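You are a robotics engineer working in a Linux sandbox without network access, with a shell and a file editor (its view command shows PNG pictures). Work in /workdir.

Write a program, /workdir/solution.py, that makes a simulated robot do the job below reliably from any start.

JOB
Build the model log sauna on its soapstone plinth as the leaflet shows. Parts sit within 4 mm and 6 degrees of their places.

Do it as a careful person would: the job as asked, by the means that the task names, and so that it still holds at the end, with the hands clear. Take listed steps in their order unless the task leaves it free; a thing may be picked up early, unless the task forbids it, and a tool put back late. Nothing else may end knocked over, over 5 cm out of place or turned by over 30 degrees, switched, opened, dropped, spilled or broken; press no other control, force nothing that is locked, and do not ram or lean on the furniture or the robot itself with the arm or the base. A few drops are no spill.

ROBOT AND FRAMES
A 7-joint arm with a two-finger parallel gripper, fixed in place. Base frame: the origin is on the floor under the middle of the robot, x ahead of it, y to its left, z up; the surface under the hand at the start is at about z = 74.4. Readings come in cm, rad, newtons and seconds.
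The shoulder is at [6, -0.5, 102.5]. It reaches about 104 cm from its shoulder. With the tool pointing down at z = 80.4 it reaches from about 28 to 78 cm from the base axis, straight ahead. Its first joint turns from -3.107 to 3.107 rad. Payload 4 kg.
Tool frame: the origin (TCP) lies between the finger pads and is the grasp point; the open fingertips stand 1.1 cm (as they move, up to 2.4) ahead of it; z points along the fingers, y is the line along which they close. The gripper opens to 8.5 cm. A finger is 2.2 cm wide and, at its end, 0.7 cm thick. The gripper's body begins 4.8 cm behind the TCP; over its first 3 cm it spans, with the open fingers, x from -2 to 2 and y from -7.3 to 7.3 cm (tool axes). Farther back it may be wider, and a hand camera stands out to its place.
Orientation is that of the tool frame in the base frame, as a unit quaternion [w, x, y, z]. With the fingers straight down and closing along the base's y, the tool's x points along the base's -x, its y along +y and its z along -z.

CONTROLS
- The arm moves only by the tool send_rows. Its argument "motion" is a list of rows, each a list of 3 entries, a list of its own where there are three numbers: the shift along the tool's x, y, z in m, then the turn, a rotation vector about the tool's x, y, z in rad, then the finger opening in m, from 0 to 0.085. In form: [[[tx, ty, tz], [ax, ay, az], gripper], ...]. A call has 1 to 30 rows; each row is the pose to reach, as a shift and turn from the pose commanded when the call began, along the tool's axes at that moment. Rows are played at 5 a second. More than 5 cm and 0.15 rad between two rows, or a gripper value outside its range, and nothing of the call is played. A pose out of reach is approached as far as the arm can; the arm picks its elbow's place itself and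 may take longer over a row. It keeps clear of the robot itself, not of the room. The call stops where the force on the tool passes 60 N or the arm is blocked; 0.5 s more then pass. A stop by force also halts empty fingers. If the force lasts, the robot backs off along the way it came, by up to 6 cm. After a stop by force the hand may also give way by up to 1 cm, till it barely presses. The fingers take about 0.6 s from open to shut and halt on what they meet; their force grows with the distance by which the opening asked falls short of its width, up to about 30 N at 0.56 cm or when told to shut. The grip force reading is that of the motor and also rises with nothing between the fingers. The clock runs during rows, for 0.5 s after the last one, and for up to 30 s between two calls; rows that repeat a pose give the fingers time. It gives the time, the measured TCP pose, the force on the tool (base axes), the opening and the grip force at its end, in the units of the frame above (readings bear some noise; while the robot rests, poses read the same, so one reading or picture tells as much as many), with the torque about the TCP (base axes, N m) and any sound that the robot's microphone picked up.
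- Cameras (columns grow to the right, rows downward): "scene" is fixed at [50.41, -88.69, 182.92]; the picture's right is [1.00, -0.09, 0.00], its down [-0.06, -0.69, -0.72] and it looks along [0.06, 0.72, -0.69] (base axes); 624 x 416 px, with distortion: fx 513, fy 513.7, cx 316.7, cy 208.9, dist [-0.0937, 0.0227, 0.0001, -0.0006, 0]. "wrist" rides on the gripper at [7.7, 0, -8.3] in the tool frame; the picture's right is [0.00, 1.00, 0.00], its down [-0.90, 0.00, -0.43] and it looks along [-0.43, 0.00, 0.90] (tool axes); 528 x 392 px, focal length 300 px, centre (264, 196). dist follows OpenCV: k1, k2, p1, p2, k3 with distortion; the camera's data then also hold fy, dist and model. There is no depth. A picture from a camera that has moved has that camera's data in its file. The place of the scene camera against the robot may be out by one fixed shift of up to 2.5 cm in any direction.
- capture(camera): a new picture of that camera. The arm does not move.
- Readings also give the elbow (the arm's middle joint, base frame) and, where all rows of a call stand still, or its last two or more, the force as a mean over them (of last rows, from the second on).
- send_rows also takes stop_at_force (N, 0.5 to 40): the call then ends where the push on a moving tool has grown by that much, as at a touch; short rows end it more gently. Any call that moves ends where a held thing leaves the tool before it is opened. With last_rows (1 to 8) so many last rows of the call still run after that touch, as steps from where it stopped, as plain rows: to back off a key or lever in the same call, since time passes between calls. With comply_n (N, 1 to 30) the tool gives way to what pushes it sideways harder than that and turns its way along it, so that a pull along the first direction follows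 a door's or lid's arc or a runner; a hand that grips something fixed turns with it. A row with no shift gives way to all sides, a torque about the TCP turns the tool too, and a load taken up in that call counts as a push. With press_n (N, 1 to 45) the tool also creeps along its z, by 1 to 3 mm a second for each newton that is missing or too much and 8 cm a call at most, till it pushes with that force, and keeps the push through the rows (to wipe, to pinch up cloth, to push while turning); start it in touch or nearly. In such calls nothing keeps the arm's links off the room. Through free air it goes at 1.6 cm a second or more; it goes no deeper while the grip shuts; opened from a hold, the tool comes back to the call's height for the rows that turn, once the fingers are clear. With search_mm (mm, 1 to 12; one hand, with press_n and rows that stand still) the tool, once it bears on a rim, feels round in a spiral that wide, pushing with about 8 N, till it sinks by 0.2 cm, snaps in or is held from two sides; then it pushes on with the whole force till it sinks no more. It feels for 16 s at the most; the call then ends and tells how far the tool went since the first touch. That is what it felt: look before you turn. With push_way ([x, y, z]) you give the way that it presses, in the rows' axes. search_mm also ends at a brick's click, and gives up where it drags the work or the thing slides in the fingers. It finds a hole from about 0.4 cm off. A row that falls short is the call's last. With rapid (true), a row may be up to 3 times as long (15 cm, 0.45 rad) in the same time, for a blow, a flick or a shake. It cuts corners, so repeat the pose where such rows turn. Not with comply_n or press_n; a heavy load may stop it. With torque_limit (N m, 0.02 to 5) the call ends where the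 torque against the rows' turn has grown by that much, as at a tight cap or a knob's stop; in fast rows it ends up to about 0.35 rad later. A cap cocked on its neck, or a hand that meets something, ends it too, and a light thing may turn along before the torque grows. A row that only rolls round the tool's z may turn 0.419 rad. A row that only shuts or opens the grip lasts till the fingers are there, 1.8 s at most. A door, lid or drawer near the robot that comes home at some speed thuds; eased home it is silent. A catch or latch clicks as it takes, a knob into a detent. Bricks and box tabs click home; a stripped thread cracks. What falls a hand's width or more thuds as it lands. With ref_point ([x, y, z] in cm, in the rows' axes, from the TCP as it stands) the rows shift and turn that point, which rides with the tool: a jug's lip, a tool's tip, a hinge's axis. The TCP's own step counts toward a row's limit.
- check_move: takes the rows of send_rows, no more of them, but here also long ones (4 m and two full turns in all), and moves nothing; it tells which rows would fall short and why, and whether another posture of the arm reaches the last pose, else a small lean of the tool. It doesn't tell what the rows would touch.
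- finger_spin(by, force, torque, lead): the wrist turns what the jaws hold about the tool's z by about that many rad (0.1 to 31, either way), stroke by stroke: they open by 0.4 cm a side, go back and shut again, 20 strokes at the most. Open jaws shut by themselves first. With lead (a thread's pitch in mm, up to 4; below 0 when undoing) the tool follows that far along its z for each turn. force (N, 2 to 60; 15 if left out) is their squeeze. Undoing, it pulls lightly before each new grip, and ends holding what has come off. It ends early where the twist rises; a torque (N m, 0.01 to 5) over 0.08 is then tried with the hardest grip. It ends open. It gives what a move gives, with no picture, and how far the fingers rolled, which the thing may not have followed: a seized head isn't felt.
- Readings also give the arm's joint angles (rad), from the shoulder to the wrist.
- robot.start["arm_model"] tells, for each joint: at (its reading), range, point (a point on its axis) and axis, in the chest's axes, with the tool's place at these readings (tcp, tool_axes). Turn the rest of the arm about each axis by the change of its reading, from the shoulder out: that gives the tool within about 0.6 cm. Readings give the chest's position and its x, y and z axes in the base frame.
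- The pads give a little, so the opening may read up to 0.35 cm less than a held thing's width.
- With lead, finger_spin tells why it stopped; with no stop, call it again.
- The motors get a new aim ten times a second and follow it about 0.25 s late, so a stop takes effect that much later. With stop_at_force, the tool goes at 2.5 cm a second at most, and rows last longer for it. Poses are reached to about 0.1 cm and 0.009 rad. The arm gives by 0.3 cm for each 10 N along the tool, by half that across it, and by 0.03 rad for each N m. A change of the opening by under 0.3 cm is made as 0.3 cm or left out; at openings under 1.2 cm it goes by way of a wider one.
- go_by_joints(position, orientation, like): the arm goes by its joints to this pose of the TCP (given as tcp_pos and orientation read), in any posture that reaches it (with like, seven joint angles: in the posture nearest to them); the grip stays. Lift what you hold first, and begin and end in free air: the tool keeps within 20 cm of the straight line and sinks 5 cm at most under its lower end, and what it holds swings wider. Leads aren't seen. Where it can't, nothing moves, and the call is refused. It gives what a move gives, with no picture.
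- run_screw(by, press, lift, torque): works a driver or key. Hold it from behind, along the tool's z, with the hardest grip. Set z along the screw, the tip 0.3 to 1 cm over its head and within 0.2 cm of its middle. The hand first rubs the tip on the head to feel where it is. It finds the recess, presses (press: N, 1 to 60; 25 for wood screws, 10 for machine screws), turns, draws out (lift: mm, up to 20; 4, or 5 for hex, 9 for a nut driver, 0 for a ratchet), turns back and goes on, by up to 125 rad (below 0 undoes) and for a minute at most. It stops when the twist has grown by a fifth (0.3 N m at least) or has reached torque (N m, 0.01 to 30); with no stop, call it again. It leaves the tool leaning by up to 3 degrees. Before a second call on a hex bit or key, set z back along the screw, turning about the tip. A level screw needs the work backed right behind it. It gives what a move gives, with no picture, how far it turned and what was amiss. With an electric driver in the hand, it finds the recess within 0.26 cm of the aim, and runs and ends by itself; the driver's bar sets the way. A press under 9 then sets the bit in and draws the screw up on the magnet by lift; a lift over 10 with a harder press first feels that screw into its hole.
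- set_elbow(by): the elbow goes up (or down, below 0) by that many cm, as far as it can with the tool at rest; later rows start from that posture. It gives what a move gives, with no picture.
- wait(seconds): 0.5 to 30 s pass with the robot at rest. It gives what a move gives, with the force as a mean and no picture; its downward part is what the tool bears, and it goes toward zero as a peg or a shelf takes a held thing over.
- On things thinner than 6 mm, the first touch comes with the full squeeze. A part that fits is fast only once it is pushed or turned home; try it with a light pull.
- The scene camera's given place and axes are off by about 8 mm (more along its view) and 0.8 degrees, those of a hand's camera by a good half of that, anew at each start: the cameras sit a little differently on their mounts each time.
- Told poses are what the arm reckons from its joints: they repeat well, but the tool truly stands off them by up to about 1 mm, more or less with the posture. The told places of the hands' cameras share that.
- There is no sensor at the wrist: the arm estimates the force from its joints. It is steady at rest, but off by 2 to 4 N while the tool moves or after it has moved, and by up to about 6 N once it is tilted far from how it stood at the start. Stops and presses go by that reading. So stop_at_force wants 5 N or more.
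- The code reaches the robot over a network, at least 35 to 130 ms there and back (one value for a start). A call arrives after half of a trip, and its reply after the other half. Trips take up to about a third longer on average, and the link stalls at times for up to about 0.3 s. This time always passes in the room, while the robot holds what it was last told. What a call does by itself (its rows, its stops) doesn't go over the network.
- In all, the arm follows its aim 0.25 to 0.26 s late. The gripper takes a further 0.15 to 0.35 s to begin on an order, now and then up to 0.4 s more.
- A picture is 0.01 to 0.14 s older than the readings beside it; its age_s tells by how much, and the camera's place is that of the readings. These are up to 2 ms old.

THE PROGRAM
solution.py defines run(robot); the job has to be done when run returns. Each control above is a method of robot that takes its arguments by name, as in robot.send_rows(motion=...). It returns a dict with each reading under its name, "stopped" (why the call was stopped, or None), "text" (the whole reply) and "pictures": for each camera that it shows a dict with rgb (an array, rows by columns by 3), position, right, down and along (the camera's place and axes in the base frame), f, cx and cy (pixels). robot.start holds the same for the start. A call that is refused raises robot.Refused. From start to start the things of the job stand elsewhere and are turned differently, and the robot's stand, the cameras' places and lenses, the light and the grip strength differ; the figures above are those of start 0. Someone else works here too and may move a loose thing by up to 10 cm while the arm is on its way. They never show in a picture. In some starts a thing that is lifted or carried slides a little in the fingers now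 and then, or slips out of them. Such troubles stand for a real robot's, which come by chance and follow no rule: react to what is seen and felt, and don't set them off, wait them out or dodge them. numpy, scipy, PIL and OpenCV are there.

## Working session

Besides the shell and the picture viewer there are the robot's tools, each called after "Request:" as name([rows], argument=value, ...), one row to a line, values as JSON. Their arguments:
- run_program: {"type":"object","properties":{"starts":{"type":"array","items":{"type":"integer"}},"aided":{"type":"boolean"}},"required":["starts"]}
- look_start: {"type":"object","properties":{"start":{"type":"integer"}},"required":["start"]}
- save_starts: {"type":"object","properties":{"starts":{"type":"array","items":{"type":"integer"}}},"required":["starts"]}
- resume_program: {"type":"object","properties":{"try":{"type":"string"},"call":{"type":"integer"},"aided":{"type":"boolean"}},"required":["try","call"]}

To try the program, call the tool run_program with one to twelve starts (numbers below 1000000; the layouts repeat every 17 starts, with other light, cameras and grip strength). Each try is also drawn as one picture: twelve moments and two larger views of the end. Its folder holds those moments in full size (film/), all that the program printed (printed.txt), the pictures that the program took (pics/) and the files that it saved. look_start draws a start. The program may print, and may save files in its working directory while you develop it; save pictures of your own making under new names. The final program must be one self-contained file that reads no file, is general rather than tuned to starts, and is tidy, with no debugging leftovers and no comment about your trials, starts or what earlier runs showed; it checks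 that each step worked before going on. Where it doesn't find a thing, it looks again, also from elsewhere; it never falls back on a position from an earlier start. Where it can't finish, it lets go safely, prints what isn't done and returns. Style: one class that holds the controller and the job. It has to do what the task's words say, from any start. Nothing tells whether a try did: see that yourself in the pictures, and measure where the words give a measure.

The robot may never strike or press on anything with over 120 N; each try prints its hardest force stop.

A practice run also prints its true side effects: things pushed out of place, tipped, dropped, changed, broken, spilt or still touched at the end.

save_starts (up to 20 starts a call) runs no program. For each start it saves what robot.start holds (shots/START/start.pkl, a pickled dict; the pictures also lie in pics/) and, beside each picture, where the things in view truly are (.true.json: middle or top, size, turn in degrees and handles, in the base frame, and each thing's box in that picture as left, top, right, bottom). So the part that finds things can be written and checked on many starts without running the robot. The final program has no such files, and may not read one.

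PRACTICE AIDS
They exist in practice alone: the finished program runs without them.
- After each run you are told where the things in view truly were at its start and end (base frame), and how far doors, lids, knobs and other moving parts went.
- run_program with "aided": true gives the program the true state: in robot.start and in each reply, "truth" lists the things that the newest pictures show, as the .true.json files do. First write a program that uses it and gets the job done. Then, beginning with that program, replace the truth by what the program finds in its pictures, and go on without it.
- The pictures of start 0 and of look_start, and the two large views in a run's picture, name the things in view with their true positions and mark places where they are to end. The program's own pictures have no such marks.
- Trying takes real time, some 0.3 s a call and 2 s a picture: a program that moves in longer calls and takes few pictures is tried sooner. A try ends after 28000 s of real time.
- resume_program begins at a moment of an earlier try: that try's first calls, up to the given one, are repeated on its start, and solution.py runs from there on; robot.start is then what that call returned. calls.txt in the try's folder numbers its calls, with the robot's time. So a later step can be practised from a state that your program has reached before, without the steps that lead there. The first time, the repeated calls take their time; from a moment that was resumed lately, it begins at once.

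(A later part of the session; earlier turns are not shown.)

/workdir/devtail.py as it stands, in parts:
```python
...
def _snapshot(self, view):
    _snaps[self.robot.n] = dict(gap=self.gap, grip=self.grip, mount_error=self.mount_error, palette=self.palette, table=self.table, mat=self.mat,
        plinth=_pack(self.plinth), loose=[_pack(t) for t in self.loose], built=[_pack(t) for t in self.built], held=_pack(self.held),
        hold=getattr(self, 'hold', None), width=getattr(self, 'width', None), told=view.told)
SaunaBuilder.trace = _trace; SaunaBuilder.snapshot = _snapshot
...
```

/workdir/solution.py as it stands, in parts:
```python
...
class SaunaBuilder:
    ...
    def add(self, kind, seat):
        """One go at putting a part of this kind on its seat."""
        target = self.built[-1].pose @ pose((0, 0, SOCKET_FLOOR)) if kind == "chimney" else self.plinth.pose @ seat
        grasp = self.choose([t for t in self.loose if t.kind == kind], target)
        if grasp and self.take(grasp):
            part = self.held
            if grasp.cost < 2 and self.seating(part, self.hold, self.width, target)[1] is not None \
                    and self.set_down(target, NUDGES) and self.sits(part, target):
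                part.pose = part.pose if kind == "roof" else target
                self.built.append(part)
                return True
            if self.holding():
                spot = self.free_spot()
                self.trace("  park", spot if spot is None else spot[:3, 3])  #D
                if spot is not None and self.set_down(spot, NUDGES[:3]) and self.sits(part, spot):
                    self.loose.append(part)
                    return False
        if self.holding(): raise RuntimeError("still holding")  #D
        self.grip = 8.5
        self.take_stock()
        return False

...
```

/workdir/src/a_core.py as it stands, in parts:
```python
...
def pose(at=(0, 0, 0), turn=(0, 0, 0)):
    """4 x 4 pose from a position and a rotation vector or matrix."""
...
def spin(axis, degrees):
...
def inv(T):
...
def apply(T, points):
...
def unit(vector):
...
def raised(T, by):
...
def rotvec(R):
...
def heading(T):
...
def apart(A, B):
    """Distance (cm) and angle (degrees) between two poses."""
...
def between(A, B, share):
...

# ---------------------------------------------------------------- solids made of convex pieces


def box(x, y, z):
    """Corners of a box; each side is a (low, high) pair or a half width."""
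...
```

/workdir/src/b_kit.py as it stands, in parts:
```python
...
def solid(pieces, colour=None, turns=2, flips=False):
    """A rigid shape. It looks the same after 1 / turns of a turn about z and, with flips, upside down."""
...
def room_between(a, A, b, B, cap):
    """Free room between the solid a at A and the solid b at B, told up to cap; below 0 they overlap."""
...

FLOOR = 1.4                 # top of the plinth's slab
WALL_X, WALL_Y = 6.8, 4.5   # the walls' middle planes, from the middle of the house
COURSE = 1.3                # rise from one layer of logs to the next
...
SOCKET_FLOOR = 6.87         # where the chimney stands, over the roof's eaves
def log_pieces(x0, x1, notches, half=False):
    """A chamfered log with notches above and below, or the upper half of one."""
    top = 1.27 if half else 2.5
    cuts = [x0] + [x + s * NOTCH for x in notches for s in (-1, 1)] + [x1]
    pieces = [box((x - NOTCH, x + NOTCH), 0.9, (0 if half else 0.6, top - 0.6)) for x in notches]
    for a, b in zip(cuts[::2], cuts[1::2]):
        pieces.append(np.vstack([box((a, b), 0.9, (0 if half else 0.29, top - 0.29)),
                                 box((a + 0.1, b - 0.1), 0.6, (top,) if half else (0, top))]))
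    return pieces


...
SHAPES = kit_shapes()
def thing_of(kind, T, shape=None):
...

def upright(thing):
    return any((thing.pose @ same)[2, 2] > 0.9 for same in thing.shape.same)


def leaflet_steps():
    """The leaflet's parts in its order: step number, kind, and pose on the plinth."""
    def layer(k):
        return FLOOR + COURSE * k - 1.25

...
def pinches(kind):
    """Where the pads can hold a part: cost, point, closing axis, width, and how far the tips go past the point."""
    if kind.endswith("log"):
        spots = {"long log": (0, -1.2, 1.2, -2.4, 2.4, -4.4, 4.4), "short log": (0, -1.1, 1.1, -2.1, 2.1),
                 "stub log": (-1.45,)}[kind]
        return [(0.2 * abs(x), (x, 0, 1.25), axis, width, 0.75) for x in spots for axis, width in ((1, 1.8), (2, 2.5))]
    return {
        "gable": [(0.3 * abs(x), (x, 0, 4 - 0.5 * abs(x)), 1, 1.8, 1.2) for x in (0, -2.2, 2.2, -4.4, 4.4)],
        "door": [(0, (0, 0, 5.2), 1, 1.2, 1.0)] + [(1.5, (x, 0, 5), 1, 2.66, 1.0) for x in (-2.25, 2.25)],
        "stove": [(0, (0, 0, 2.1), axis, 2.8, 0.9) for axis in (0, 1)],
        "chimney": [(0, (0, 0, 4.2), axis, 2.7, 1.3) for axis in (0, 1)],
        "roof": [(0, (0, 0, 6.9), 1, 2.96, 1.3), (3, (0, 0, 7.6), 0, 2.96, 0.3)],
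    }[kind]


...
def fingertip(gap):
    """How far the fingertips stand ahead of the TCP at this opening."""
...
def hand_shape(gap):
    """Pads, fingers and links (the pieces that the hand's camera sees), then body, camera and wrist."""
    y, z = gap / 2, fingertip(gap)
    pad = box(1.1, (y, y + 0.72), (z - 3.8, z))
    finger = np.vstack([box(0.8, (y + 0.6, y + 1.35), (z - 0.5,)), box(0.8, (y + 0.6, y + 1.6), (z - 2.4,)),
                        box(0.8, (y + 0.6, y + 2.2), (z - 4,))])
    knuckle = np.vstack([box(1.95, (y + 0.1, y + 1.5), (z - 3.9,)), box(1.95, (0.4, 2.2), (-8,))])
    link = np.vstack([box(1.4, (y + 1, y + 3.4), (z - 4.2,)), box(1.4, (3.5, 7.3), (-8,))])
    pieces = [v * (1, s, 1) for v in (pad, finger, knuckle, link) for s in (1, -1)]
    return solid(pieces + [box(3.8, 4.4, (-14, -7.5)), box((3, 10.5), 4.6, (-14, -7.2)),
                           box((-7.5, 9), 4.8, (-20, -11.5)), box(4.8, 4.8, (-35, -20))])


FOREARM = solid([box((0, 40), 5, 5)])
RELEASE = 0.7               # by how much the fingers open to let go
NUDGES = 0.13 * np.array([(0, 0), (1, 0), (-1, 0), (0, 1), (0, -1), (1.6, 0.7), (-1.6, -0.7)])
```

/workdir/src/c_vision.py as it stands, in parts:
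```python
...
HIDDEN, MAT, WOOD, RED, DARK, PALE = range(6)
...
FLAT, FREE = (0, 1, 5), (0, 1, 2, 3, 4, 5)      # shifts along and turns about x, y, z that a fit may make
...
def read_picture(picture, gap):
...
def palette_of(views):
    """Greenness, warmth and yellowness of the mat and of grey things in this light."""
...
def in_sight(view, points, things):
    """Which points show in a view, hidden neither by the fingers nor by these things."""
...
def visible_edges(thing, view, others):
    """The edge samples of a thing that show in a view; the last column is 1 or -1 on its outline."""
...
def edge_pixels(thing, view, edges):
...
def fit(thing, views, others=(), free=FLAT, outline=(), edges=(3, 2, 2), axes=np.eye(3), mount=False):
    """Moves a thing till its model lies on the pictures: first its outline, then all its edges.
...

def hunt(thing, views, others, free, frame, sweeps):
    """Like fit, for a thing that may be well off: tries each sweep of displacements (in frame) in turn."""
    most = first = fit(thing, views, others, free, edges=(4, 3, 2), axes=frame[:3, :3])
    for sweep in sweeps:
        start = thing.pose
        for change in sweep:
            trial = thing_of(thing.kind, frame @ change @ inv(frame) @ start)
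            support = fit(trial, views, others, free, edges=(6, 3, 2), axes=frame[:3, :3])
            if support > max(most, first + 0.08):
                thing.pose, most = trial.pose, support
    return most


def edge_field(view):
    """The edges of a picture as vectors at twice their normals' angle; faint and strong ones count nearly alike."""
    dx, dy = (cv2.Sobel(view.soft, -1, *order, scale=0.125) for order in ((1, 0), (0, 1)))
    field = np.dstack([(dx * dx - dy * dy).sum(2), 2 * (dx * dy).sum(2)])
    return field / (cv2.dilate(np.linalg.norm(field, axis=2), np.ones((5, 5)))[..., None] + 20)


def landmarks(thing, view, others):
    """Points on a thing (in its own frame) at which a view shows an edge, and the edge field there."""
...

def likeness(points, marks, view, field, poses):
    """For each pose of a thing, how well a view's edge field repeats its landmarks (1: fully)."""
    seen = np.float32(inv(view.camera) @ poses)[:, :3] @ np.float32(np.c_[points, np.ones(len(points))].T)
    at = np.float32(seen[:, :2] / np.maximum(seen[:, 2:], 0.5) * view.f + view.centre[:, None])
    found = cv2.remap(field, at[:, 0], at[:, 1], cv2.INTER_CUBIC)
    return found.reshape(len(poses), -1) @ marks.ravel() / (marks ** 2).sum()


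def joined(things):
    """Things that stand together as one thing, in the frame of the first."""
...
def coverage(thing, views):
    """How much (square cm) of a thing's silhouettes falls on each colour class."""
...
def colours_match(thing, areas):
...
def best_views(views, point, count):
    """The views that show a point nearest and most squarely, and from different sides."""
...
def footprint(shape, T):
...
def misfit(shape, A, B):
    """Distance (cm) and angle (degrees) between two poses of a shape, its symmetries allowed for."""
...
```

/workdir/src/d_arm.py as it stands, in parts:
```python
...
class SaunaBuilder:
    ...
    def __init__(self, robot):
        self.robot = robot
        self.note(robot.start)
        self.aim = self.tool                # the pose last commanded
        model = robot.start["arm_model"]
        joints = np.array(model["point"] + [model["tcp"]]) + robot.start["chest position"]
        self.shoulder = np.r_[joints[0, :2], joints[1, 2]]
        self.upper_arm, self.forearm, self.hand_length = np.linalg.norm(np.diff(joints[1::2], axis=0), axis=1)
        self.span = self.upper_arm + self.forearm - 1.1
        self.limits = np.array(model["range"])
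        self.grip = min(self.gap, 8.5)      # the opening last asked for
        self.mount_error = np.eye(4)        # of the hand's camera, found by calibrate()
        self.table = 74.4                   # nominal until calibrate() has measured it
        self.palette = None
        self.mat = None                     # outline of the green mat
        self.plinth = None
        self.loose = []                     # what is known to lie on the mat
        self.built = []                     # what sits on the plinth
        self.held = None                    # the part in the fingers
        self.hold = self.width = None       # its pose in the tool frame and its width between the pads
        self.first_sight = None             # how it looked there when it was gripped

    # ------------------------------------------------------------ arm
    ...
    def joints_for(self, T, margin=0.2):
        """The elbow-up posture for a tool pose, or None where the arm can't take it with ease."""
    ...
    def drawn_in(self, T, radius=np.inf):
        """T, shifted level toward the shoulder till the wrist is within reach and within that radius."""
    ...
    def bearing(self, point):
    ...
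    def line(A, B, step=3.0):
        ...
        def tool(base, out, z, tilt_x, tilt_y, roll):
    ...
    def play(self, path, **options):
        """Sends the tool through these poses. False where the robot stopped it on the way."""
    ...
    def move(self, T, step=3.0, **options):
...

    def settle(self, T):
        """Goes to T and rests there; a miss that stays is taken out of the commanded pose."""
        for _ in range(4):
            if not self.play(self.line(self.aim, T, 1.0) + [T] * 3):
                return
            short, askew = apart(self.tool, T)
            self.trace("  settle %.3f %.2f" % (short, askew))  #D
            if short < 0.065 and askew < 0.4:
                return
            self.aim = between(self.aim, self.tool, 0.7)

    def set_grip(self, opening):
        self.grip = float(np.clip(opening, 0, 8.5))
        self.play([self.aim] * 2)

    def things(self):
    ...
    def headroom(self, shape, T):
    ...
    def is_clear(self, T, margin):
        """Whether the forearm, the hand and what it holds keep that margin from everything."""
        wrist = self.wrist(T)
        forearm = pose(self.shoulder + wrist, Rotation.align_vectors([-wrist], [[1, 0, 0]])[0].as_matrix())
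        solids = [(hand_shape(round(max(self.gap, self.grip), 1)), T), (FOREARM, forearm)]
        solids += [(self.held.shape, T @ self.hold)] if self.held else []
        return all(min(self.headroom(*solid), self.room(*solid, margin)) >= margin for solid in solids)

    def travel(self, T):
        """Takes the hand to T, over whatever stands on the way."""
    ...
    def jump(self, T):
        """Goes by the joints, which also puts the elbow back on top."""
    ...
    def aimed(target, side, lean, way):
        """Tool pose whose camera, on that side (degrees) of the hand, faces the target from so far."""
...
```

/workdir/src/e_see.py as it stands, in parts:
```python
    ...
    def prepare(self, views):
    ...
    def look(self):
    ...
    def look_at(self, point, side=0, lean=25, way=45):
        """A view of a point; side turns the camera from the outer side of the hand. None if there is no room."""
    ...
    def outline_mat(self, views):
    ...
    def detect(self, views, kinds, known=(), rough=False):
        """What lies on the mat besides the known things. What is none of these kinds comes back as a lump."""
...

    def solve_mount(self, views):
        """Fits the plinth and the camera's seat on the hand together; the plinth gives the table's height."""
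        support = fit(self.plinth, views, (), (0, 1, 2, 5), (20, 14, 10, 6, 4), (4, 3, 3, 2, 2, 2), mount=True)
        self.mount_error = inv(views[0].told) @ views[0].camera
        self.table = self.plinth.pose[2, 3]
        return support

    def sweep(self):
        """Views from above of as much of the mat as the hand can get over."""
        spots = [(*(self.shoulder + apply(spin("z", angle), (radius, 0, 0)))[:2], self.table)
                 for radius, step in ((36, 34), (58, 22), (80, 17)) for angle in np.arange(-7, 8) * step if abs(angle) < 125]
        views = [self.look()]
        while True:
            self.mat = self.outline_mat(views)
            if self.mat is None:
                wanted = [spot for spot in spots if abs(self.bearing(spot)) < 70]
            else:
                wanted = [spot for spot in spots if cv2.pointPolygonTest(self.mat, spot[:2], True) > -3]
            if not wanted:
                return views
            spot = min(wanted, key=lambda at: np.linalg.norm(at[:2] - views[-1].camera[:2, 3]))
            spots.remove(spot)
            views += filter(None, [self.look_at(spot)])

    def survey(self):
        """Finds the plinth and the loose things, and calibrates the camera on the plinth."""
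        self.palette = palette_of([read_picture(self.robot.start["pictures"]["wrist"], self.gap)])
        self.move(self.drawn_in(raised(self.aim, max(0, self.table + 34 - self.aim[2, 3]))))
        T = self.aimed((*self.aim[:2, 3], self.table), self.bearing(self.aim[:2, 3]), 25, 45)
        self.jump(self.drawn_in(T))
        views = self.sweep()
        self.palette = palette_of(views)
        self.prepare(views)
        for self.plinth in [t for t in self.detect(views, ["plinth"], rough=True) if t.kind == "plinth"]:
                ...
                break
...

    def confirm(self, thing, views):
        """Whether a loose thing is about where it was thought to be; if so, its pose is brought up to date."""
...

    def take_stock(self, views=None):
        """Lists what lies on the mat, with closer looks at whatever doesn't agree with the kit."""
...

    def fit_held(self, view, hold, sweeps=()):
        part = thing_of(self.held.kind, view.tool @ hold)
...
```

View /workdir/v/m.png

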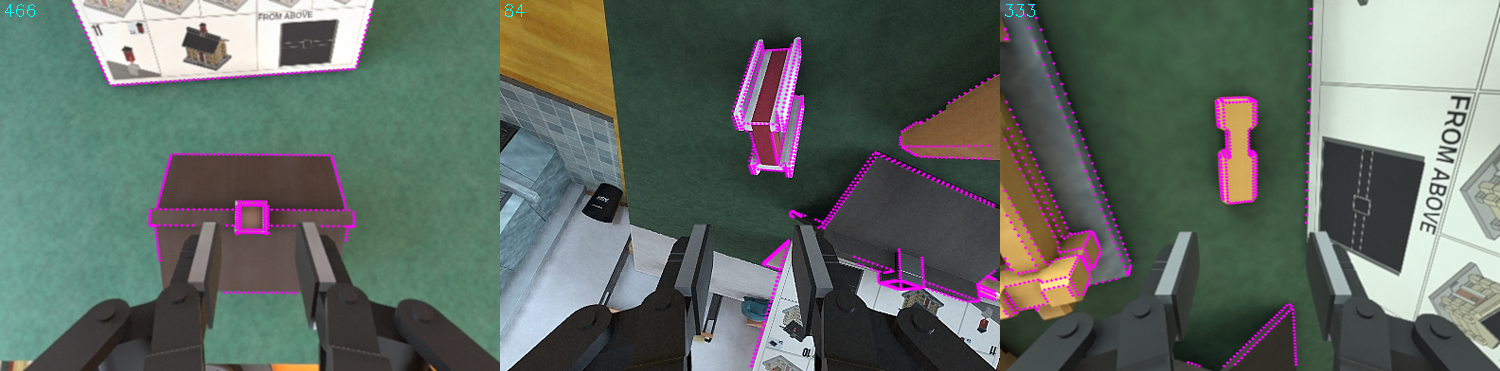

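```bash
cd /workdir
python3 - <<'E'
p='src/b_kit.py';s=open(p).read()
s=s.replace("FLOOR = 1.4                 #","FLOOR = 1.36                #")
s=s.replace("top = 1.27 if half else 2.5","top = 1.28 if half else 2.52")
s=s.replace("return FLOOR + COURSE * k - 1.25","return FLOOR + COURSE * k - 1.26")
s=s.replace('''(x, 0, 1.25), axis, width, 0.75) for x in spots for axis, width in ((1, 1.8), (2, 2.5))]''','''(x, 0, 1.26), axis, width, 0.85) for x in spots for axis, width in ((1, 1.8), (2, 2.5))]''')
s=s.replace('''"door": [(0, (0, 0, 5.2), 1, 1.2, 1.0)] + [(1.5, (x, 0, 5), 1, 2.66, 1.0) for x in (-2.25, 2.25)],''','''"door": [(0, (0, 0, 4.9), 1, 1.2, 1.1), (0, (0, 0, 4.4), 0, 5.8, 1.3)]
        + [(1.5, (x, 0, 4.8), 1, 2.66, 1.1) for x in (-2.25, 2.25)],''')
s=s.replace("axis, 2.8, 0.9)","axis, 2.8, 1.05)").replace("axis, 2.7, 1.3)","axis, 2.7, 1.6)")
s=s.replace('''    return solid(pieces + [box(3.8, 4.4, (-14, -7.5)), box((3, 10.5), 4.6, (-14, -7.2)),
                           box((-7.5, 9), 4.8, (-20, -11.5)), box(4.8, 4.8, (-35, -20))])''','''    return solid(pieces + [box(2, 2.2, (-8, -4.6)), box(3.8, 4.4, (-14, -7.5)), box((3, 10.5), 4.6, (-14, -7.2)),
                           box((-7.5, 9), 4.8, (-20, -11.5)), box(4.8, 4.8, (-35, -20))])''')
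i=s.index("NUDGES =");s=s[:i]+"NUDGES = [np.array([x, y, 0]) for x in np.linspace(-0.35, 0.35, 15) for y in np.linspace(-0.25, 0.25, 11)]\n"
s=s.replace('''def upright(thing):
    return any((thing.pose @ same)[2, 2] > 0.9 for same in thing.shape.same)
''','''def turns_to_go(kind, T):
    """How often a part that lies so has to be turned over between the pads till it stands upright."""
    rise = max((T @ same)[2, 2] for same in SHAPES[kind].same)
    if rise > 0.9:
        return 0
    return 1 if rise > -0.3 and any(axis < 2 and abs(T[2, axis]) < 0.5 for _, _, axis, _, _ in pinches(kind)) else 2


def upright(thing):
    return any((thing.pose @ same)[2, 2] > 0.999 for same in thing.shape.same)
''')
open(p,'w').write(s)

p='src/a_core.py';s=open(p).read()
s=s.replace('''

# ---------------------------------------------------------------- solids''','''

def slides(shifts, drops, swings):
    """Every combination of a shift along x, one along z and a turn about y (degrees): its amounts and its pose."""
    amounts = np.array(list(itertools.product(shifts, drops, swings)))
    poses = np.tile(np.eye(4), (len(amounts), 1, 1))
    poses[:, :3, :3] = Rotation.from_rotvec(np.radians(amounts[:, 2:]) * (0, 1, 0)).as_matrix()
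    poses[:, [0, 2], 3] = amounts[:, :2]
    return amounts, poses


# ---------------------------------------------------------------- solids''')
open(p,'w').write(s)

p='src/c_vision.py';s=open(p).read()
i=s.index("def hunt(");j=s.index("def edge_field");s=s[:i]+s[j:]
s=s.replace('''def likeness(points''','''def model_marks(thing, view, others):
    """Like landmarks, for the edges of a thing's model that run across the picture."""
    edges = visible_edges(thing, view, others)
    x, y = edge_pixels(thing, view, edges)[1].T
    return edges[abs(y) > 0.5, :3], np.c_[x * x - y * y, 2 * x * y][abs(y) > 0.5]


def likeness(points''')
s=s.replace('''    seen = np.float32(inv(view.camera) @ poses)''','''    if not len(points):
        return np.zeros(len(poses))
    seen = np.float32(inv(view.camera) @ poses)''')
open(p,'w').write(s)

p='src/d_arm.py';s=open(p).read()
s=s.replace('''        self.hold = self.width = None       # its pose in the tool frame and its width between the pads
        self.first_sight = None             # how it looked there when it was gripped
''','''        self.grasp = None                   # how it was gripped
        self.hold = None                    # its pose in the tool frame
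        self.marks = None                   # its landmarks, as it looked when it was gripped
''')
i=s.index("    def settle(");j=s.index("    def set_grip")
s=s[:i]+'''    def settle(self, T):
        """Goes gently to T and rests there; a miss that stays is taken out of the commanded pose."""
        for more in (True, True, False):
            if not self.play(self.line(self.aim, T, 0.5) + [T] * 3, stop_at_force=TOUCH):
                return False
            short, askew = apart(self.tool, T)
            if not more or short < 0.065 and askew < 0.4:
                return True
            self.aim = between(self.aim, self.tool, 0.7)

    def rise(self, by):
        T = self.drawn_in(raised(self.aim, by))
        self.play(self.line(self.aim, T, 1.5) + [T])

'''+s[j:]
s=s.replace('''        solids = [(hand_shape(round(max(self.gap, self.grip), 1)), T), (FOREARM, forearm)]
        solids += [(self.held.shape, T @ self.hold)] if self.held else []
        return all(min(self.headroom(*solid), self.room(*solid, margin)) >= margin for solid in solids)''','''        solids = [(hand_shape(round(max(self.gap, self.grip), 1)), T, margin), (FOREARM, forearm, margin)]
        solids += [(self.held.shape, T @ self.hold, margin + 0.7)] if self.held else []
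        return all(min(self.headroom(shape, at), self.room(shape, at, least)) >= least for shape, at, least in solids)''')
open(p,'w').write(s)
s=open('src/b_kit.py').read().replace("RELEASE = 0.7 ","TOUCH = 7                   # newtons at which a careful move stops\nRELEASE = 0.7 ");open('src/b_kit.py','w').write(s)

p='src/e_see.py';s=open(p).read()
i=s.index("    def solve_mount");j=s.index("    def sweep");s=s[:i]+s[j:]
i=s.index("    def survey");j=s.index("    def confirm")
s=s[:i]+'''    def solve_mount(self, plinth, views):
        """Fits the plinth and the camera's seat on the hand together. Whether the pictures bear both out."""
        if fit(plinth, self.prepare(views), (), (0, 1, 2, 5), (20, 14, 10, 6, 4), (4, 3, 3, 2, 2, 2), mount=True) < 0.5:
            return False
        self.plinth, self.table = plinth, plinth.pose[2, 3]
        self.mount_error = inv(views[0].told) @ views[0].camera
        return True

    def look_round(self, point, sides=5):
        """Close views of a point from all round."""
        ways = ((-150, 5, 25), (-75, -10, 25), (0, 25, 27), (75, 0, 25), (150, -10, 25))
        return list(filter(None, [self.look_at(point, *way) for way in ways[2 - sides // 2:][:sides]]))

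    def survey(self):
        """Finds the plinth, calibrates the camera on it and lists the loose things. False without a plinth."""
        views = self.sweep()
        self.palette = palette_of(views)
        found = self.detect(self.prepare(views), ["plinth"], rough=True) if self.mat is not None else []
        for plinth in [t for t in found if t.kind == "plinth"]:
            far = best_views(views, plinth.pose[:3, 3], 8)
            if self.solve_mount(plinth, far):
                self.loose = self.detect(self.prepare(views), ["leaflet", "roof"], [plinth], rough=True)
                close = self.look_round(apply(plinth.pose, (0, 0, FLOOR)))
                if self.solve_mount(plinth, close + far):
                    self.trace("survey", len(views), len(close), self.plinth.pose[:3, 3])  #D
                    self.mat = self.outline_mat(self.prepare(views))
                    self.take_stock(self.prepare(views + close))
                    return True
        self.trace("NOTE no plinth")  #D
        return False

'''+s[j:]
i=s.index("    def fit_held");s=s[:i]+'''    def house_stands(self, view):
        """False where a view shows that the plinth, with what is built on it, is no longer where it was."""
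        house, others = joined([self.plinth, *self.built]), self.things() + [self.held]
        if len(visible_edges(house, view, others)) < 150:
            return True
        support = fit(house, [view], others, FLAT, edges=(6, 3, 2))
        self.trace("  house %.2f %.2f" % (support, apart(house.pose, self.plinth.pose)[0]))  #D
        return support > 0.35 and apart(house.pose, self.plinth.pose)[0] < 0.3

    def find_house(self):
        """Brings the place of the plinth, with what is built on it, up to date."""
        if not self.built:
            self.survey()
            return
        views = self.sweep()
        self.loose = self.detect(views, ["plinth", "leaflet", "roof"], rough=True)
        for T in [self.plinth.pose] + [t.pose for t in self.loose if t.kind == "plinth"]:
            members = [thing_of(t.kind, T @ inv(self.plinth.pose) @ t.pose) for t in (self.plinth, *self.built)]
            house = joined(members)
            if fit(house, self.look_round(apply(T, (0, 0, 4)), 3), members, (0, 1, 2, 5), (10, 5), (4, 3, 2)) > 0.45:
                for thing, member in zip((self.plinth, *self.built), members):
                    thing.pose = house.pose @ inv(T) @ member.pose
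                break
        self.take_stock(views)

    def match_hold(self, view, marks, shifts, drops, swings):
        """Moves the hold by the slide that best explains a view; small slides are preferred. Tells the likeness."""
        part, y = view.tool @ self.hold, view.tool[:3, 1]
        down = unit(y * y[2] - (0, 0, 1))
        pivot = pose(apply(view.tool @ self.grasp.hold, self.grasp.point), np.c_[np.cross(y, down), y, down])
        amounts, changes = slides(shifts, drops, swings)
        poses = pivot @ changes @ inv(pivot) @ part
        scores = likeness(*marks, view, edge_field(view), poses)
        best = np.argmax(scores - np.abs(amounts) @ (0.25, 0.05, 0.008) - 0.025 * amounts.any(1))
        self.hold = inv(view.tool) @ poses[best]
        return scores[best]

    def check_grip(self, view):
        """Finds where the part lies between the pads that have just closed. False if it isn't there."""
        part = thing_of(self.grasp.part.kind, view.tool @ self.hold)
        others = [t for t in self.things() if t is not self.grasp.part and t.kind != "lump"]
        score = self.match_hold(view, model_marks(part, view, others), np.arange(-35, 36) / 50, [0], [0])
        part.pose = view.tool @ self.hold
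        self.marks = landmarks(part, view, others)
        areas = coverage(part, [view])
        support = fit(part, [view], others, FLAT)
        self.trace("  gripped %.2f %.2f %.2f" % (score, support, areas[MAT] / areas.sum()), apply(self.hold @ inv(self.grasp.hold), (0, 0, 1.4)) - (0, 0, 1.4))  #D
        return score > 0.2 and support > 0.3 and colours_match(part, areas)

    def check_hold(self, view):
        """Follows the held part where it has slid or swung in the fingers. False if it can't be made out."""
        before = self.hold  #D
        shows = in_sight(view, apply(view.tool @ self.hold, self.marks[0]), self.things())
        marks = [column[shows] for column in self.marks]
        self.match_hold(view, marks, [0], np.arange(-10, 37) * 0.06, np.arange(-60, 61) / 2)
        score = self.match_hold(view, marks, np.arange(-3, 4) * 0.03, np.arange(-4, 5) / 50, np.arange(-4, 5) / 5)
        self.held.pose = view.tool @ self.hold
        self.trace("  hold %.2f" % score, (apply(self.hold @ inv(before), (0, 0, 1.4)) - (0, 0, 1.4))[[0, 2]], "%.1f" % np.degrees(rotvec(self.hold @ inv(before)))[1])  #D
        if apart(self.hold, before)[0] > 0.08 or apart(self.hold, before)[1] > 0.9: self.trace("SLID")  #D
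        return score > 0.22
'''
open(p,'w').write(s)
E
cat > src/f_plan.py <<'E'

    # ------------------------------------------------------------ planning

    def grasps(self, part):
        """Ways of gripping a part that the arm can reach, the plainest first.

        The hand leans about its closing axis. For a far part it may also come askew or tilted,
        so that the closing pads turn the part to themselves.
        """
        tilts = (0, -12, 12, -24, 24, -36, 36) if part.kind == "gable" else (0, -12, 12)
        skews = (0, -15, 15, -30, 30, -45, 45) if part.shape.colour == "wood" else (0, -12, 12)
        ways = itertools.product(pinches(part.kind), (1, -1), range(-55, 56, 5), skews, tilts if upright(part) else [0])
        ways = [(way[0][0] + abs(way[2]) / 20 + abs(way[3]) / 10 + abs(way[4]) / 6 + 2 * any(way[3:]), way) for way in ways]
        for cost, ((_, point, axis, width, bite), side, lean, skew, tilt) in sorted(ways, key=lambda way: way[0]):
            y = side * part.pose[:3, axis]
            if abs(y[2]) > 0.75:
                continue
            z = unit(y * y[2] - (0, 0, 1))
            square = pose(apply(part.pose, point), np.c_[np.cross(y, z), y, z])
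            pads = square @ spin("z", skew) @ spin("x", tilt)
            T = pads @ spin("y", lean) @ pose((0, 0, bite - fingertip(width)))
            if self.joints_for(T) is None:
                continue
            slant = np.radians(max(abs(skew), abs(tilt)))
            least = (width + 3.6 * np.sin(slant)) / np.cos(slant)
            low = min(self.headroom(hand_shape(round(gap, 1)), T) for gap in (width, least + 1))
            T = pose(pads[:3, 2] * max(0, 0.3 - low) / pads[2, 2]) @ T
            turned = pads @ inv(square) @ part.pose
            if low > 0.1 - bite and room_between(hand_shape(round(width + 0.2, 1)), T, part.shape, turned, 0.1) > 0.03:
                yield SimpleNamespace(part=part, point=point, cost=cost, tool=T, way_in=pads[:3, 2], width=width,
                                      least=least, hold=inv(T) @ turned, turned=turned)

    def tightness(self, grasp):
        """Chooses the opening for a grasp and tells what its lack of room costs."""
        options = []
        for spare, cost in ((1.6, 0), (0.9, 0.3)):
            gap = round(min(grasp.least + spare, 8.5), 1)
            room = min(self.room(hand_shape(gap), pose(-back * grasp.way_in) @ grasp.tool, 0.6, grasp.part)
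                       for back in (0, 2.5))
            options.append((cost + 3 * (0.6 - room) + 20 * max(0, 0.1 - room), gap))
        cost, grasp.opening = min(options)
        if apart(grasp.turned, grasp.part.pose)[1] > 1:
            swept = [between(grasp.part.pose, grasp.turned, share) for share in (0.3, 0.65, 1)]
            cost += 10 * (0.5 - min(self.room(grasp.part.shape, T, 0.5, grasp.part) for T in swept))
        return cost

    def seating(self, grasp, hold, goal):
        """The cost and the part's pose for the best way to set it, held so, on goal."""
        best = np.inf, None
        for same in grasp.part.shape.same:
            T = goal @ same @ inv(hold)
            joints = self.joints_for(T) if T[2, 2] < -0.5 else None
            if joints is not None and self.joints_for(raised(T, 7)) is not None:
                hands = [hand_shape(round(grasp.width + spare, 1)) for spare in (0, RELEASE)]
                room = min(min(self.room(hand, T, 0.5, grasp.part), self.headroom(hand, T) + 0.2) for hand in hands)
                cost = 6 * (0.5 - room) + 0.1 * abs(joints[6])
                if room > 0.05 and cost < best[0]:
                    best = cost, goal @ same
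        return best

    def landings(self, grasp, hold):
        """The resting poses in which a part, held so, can be set on the mat, with their costs; best first."""
        kind, shape, found = grasp.part.kind, grasp.part.shape, []
        hand = hand_shape(round(grasp.width + RELEASE, 1))
        for rest, same in itertools.product(shape.rests, shape.same):
            T = rest @ same @ inv(hold)
            if T[2, 2] < -0.5 and apply(T, hand.corners)[:, 2].min() > -0.1:
                found.append((8 * turns_to_go(kind, rest) + 5 * (1 + T[2, 2]) ** 2, rest @ same))
        return sorted(found, key=lambda landing: landing[0])

    def choose(self, parts, goal):
        """The best grasp on any of these parts for getting it to goal, or None."""
        best, least = None, 45
        for part in parts:
            floor = 0 if upright(part) else 5 + 8 * max(0, turns_to_go(part.kind, part.pose) - 1)
            for grasp in self.grasps(part):
                if grasp.cost + floor >= least:
                    break
                cost = grasp.cost
                if not upright(part):
                    cost += 5 + min([20] + [cost for cost, _ in self.landings(grasp, grasp.hold)])
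                if cost < least:
                    cost += self.tightness(grasp)
                if cost < least and upright(part):
                    cost += min(self.seating(grasp, grasp.hold, goal)[0], 5)
                if cost < least:
                    best, least = grasp, cost
        if best: self.trace("choose", best.part.kind, best.part.pose[:3, 3], "cost %.2f %.2f" % (best.cost, least), best.opening, best.hold[:3, 3], best.tool[:3, 2])  #D
        return best

    def free_spot(self):
        """A pose on a clear, near part of the mat in which the held part can be set, as upright as may be."""
        shape, now = self.held.shape, self.aim @ self.hold
        for _, rest in self.landings(self.grasp, self.hold):
            spots = []
            for radius, angle, turn in itertools.product(range(38, 72, 4), range(-72, 73, 4), range(0, 360, 30)):
                about = spin("z", self.bearing(now[:3, 3]) + angle)
                at = (self.shoulder + apply(about, (radius, 0, 0)))[:2]
                if cv2.pointPolygonTest(self.mat, at.tolist(), True) > 2:
                    T = pose((*at, self.table)) @ about @ spin("z", turn) @ rest
                    spots.append((np.linalg.norm(at - now[:2, 3]) + apart(T, now)[1] / 8 + abs(radius - 54) / 2, T))
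            spots.sort(key=lambda spot: spot[0])
            for margin, (_, T) in itertools.product((4, 2, 1), spots):
                if all(cv2.pointPolygonTest(self.mat, p.tolist(), True) > margin for p in footprint(shape, T)) \
                        and self.room(shape, T, margin) >= margin:
                    cost, spot = self.seating(self.grasp, self.hold, T)
                    if cost < 2.9:
                        return spot
        return self.grasp.turned
E
cat > src/g_job.py <<'E'

    # ------------------------------------------------------------ handling

    def holding(self):
        if self.held and self.gap < self.grasp.width - 0.75:
            self.trace("LOST", self.held.kind, self.tool[:3, 3], self.gap)  #D
            self.held.pose = self.tool @ self.hold
            self.held = None
        return self.held is not None

    def take(self, grasp):
        """Looks at a part from close by, grips it and lifts it. False where it isn't found at its place."""
        part, before = grasp.part, grasp.part.pose
        self.grasp, self.grip = grasp, grasp.opening
        top = apply(part.pose, part.shape.corners)[:, 2].max() - grasp.tool[2, 3]
        over = self.drawn_in(raised(pose(-4 * grasp.tool[:3, 2]) @ grasp.tool, 9 if part.kind == "roof" else max(5, top + 2)))
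        if not self.travel(over) or not self.confirm(part, [self.look()]):
            return False
        T = part.pose @ inv(before) @ grasp.tool
        above = self.drawn_in(pose(-3.7 * grasp.way_in) @ T)
        if self.move(above, 2.0) and self.play(self.line(above, T, 1.0) + [T], stop_at_force=TOUCH):
            self.set_grip(grasp.width - 1.2)
            self.trace("  gap", self.gap, self.reply["grip_force"], (inv(T) @ self.tool)[:3, 3], np.array(self.reply["joint angles"]))  #D
            view = self.look()
            lag = inv(view.tool) @ T        # the pads have centred the part and squared it to themselves
            self.hold = pose(lag[:3, 3] * (1, 0, 1), rotvec(lag) * (0, 1, 0)) @ grasp.hold
            if abs(self.gap - grasp.width) < 0.45 and self.check_grip(view):
                self.loose.remove(part)
                self.held = part
                self.rise(4.5)
                return True
            self.trace("MOVED")  #D
            self.set_grip(grasp.opening)
        self.move(above, 1.5)
        self.move(over)
        return False

    def hover(self, target):
        """Brings the held part over target; tells the height at which it is just clear of what is there."""
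        shape = self.held.shape
        entry = next(up for up in np.arange(0.6, 99, 0.15) if self.room(shape, raised(target, up), 0.3) >= 0.3)
        self.travel(self.drawn_in(raised(target @ inv(self.hold), entry + 2.4)))
        return entry

    def lower(self, goal, height):
        """Brings the held part to that height over goal and lowers it till it is there or touches."""
        T = raised(goal, -0.03) @ inv(self.hold)
        free = self.settle(raised(T, height)) and self.play(self.line(self.aim, T, 0.4) + [T], stop_at_force=TOUCH)
        self.trace("  down", free, self.tool[:3, 3] - T[:3, 3], "%.2f" % apart(T, self.tool)[1], self.reply["wrist_force"])  #D

    def insert(self, target):
        """Sets the held part on the house. Where it catches, it is lifted a little and tried just beside."""
        part, tried = self.held, []
        entry = height = self.hover(target)
        nudge = np.zeros(3)
        for attempt in range(15):
            view = self.look() if self.holding() else None
            if not view or not self.check_hold(view):
                return False
            if not self.house_stands(view):
                self.house_moved = True
                return False
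            if attempt:
                off = apply(part.pose, part.shape.corners) - apply(target, part.shape.corners)
                high = np.abs(off[:, 2]).max()
                self.trace("  seat %.2f" % high, off.mean(0) @ target[:3, :3], nudge)  #D
                if high < 0.36:
                    return True
                if high > entry + 1 and height > entry + 1:
                    return False
                tried += [nudge, off.mean(0) @ target[:3, :3] * (1, 1, 0)]
                height = high + 0.3
                options = sorted(NUDGES, key=lambda n: np.linalg.norm(n * (1, 1.2, 0))
                                 + 0.25 * np.exp(-((tried - n) ** 2).sum(1) / 0.09 ** 2).sum())
                nudge = next((n for n in options if self.room(part.shape, raised(target @ pose(n), height), 0.1) > 0), nudge)
            self.lower(target @ pose(nudge), height)
        return False

    def let_go(self, spare):
        """Opens the fingers by that much and draws them off the part along their pads."""
        self.set_grip(self.grasp.width + spare)
        self.held.pose = self.tool @ self.hold
        top = apply(self.held.pose, self.held.shape.corners)[:, 2].max() - self.aim[2, 3]
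        self.held = None
        self.move(raised(self.aim, top + 3), 1.0)
        self.rise(6)

    def sits(self, part, target):
        """Whether the part just let go of is seen at its place; its pose is brought up to date."""
        part.pose = target
        middle, views = apply(target, part.shape.middle), [self.look()]
        self.loose.append(part)
        if part.shape.colour != "wood":
            side = (heading(self.aim) - self.bearing(middle)) % 180 - 90
            views += filter(None, [self.look_at(middle, side, 0, 25)])
        for free, reach in ((FLAT, 0.2), (FREE, 0.3)):
            if free is FREE:
                self.trace("NOTE second look")  #D
                views += self.look_round(middle, 3)
            trial = thing_of(part.kind, target)
            support = fit(trial, views, [t for t in self.things() if t is not part], free, edges=(5, 3, 2, 2))
            off, askew = misfit(part.shape, trial.pose, target)
            self.trace("  placed", part.kind, "%.2f %.2f %.1f" % (support, off, askew))  #D
            if support > 0.48 and off < reach and askew < 4:
                part.pose = trial.pose
                return True
        self.loose.remove(part)
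        return False

    def park(self):
        """Sets the held part on the mat. Whether it is then seen to lie there."""
        part = self.held
        self.rise(next(up for up in range(1, 99) if self.room(part.shape, raised(self.aim @ self.hold, up), 1) >= 1))
        if not self.holding():
            return False
        spot = self.free_spot()
        self.trace("  park", spot[:3, 3], spot[2, :3])  #D
        height = self.hover(spot)
        for _ in range(3):
            if not self.holding():
                return False
            self.check_hold(self.look())
            if np.abs(apply(part.pose, part.shape.corners) - apply(spot, part.shape.corners))[:, 2].max() < 0.25:
                break
            self.lower(spot, height)
        if not self.holding():
            return False
        wide = hand_shape(round(min(self.grasp.width + 2, 8.5), 1))
        self.let_go(2 if self.room(wide, self.aim, 0.3) >= 0.3 else RELEASE)
        return self.sits(part, spot)

    def find_again(self, part):
        self.take_stock()

    def add(self, kind, seat):
        """One go at putting a part of this kind on its seat."""
        target = self.built[-1].pose @ pose((0, 0, SOCKET_FLOOR)) if kind == "chimney" else self.plinth.pose @ seat
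        grasp = self.choose([t for t in self.loose if t.kind == kind], target)
        if not grasp or not self.take(grasp):
            self.take_stock()
            return False
        part, self.house_moved = grasp.part, False
        goal = self.seating(grasp, self.hold, target)[1] if grasp.cost < 2 and upright(part) else None
        if goal is not None and self.holding() and self.insert(goal):
            self.let_go(RELEASE)
            if self.sits(part, goal):
                part.pose = part.pose if kind == "roof" else goal
                self.loose.remove(part)
                self.built.append(part)
                return True
        parked = self.holding() and self.park()
        if self.house_moved:
            self.trace("NOTE house moved")  #D
            self.find_house()
        if not parked:
            self.find_again(part)
        return False

    def build(self):
        self.palette = palette_of([read_picture(self.robot.start["pictures"]["wrist"], self.gap)])
        self.rise(max(0, self.table + 34 - self.aim[2, 3]))
        self.jump(self.drawn_in(self.aimed((*self.aim[:2, 3], self.table), self.bearing(self.aim[:2, 3]), 25, 45)))
        if not any(self.survey() for _ in range(3)):
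            print("Not done: the plinth wasn't found, so nothing is built.")
            return
        for step, kind, seat in leaflet_steps():
            if not any(self.add(kind, seat) for _ in range(8)):
                print(f"Not done: the {kind} of step {step} and all that follows it.")
                break
        self.rise(10)
E
python3 - <<'E'
for p in ('/workdir/devtail.py',):
    s=open(p).read()
    s=s.replace("width=getattr(self, 'width', None)","width=self.grasp and self.grasp.width")
    open(p,'w').write(s)
s=open('/workdir/src/e_see.py').read()
s=s.replace('''        views = [self.look()]
        while True:''','''        self.grip = 8.5
        views = [self.look()]
        while True:''')
open('/workdir/src/e_see.py','w').write(s)
E
./mk.sh dev; cat t10.py
```

```text
1346 solution.py
from dev2 import *
D=pickle.load(open('det.pkl','rb'))
np.set_printoptions(precision=2)
for s in map(int,sys.argv[1:]):
    b,V,S=ready(s);b.loose=[thing_of(k,T) for k,T in D[s]];t0=time.time();b.verbose=len(sys.argv)==2;o=[]
    for st,k,seat in leaflet_steps():
        g=b.choose([t for t in b.loose if t.kind==k],b.plinth.pose@seat)
        if g is None: o.append(k[:2]+':NONE');b.built.append(thing_of(k,b.plinth.pose@seat));continue
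        o.append('%s:%.1f/%.1f/%.1f'%(k[:2],g.cost,b.tightness(g),b.seating(g.part,g.hold,g.width,b.plinth.pose@seat)[0]))
        b.loose.remove(g.part);g.part.pose=b.plinth.pose@seat;b.built.append(g.part)
    print(s,' '.join(o),'%.0fs'%(time.time()-t0))
```

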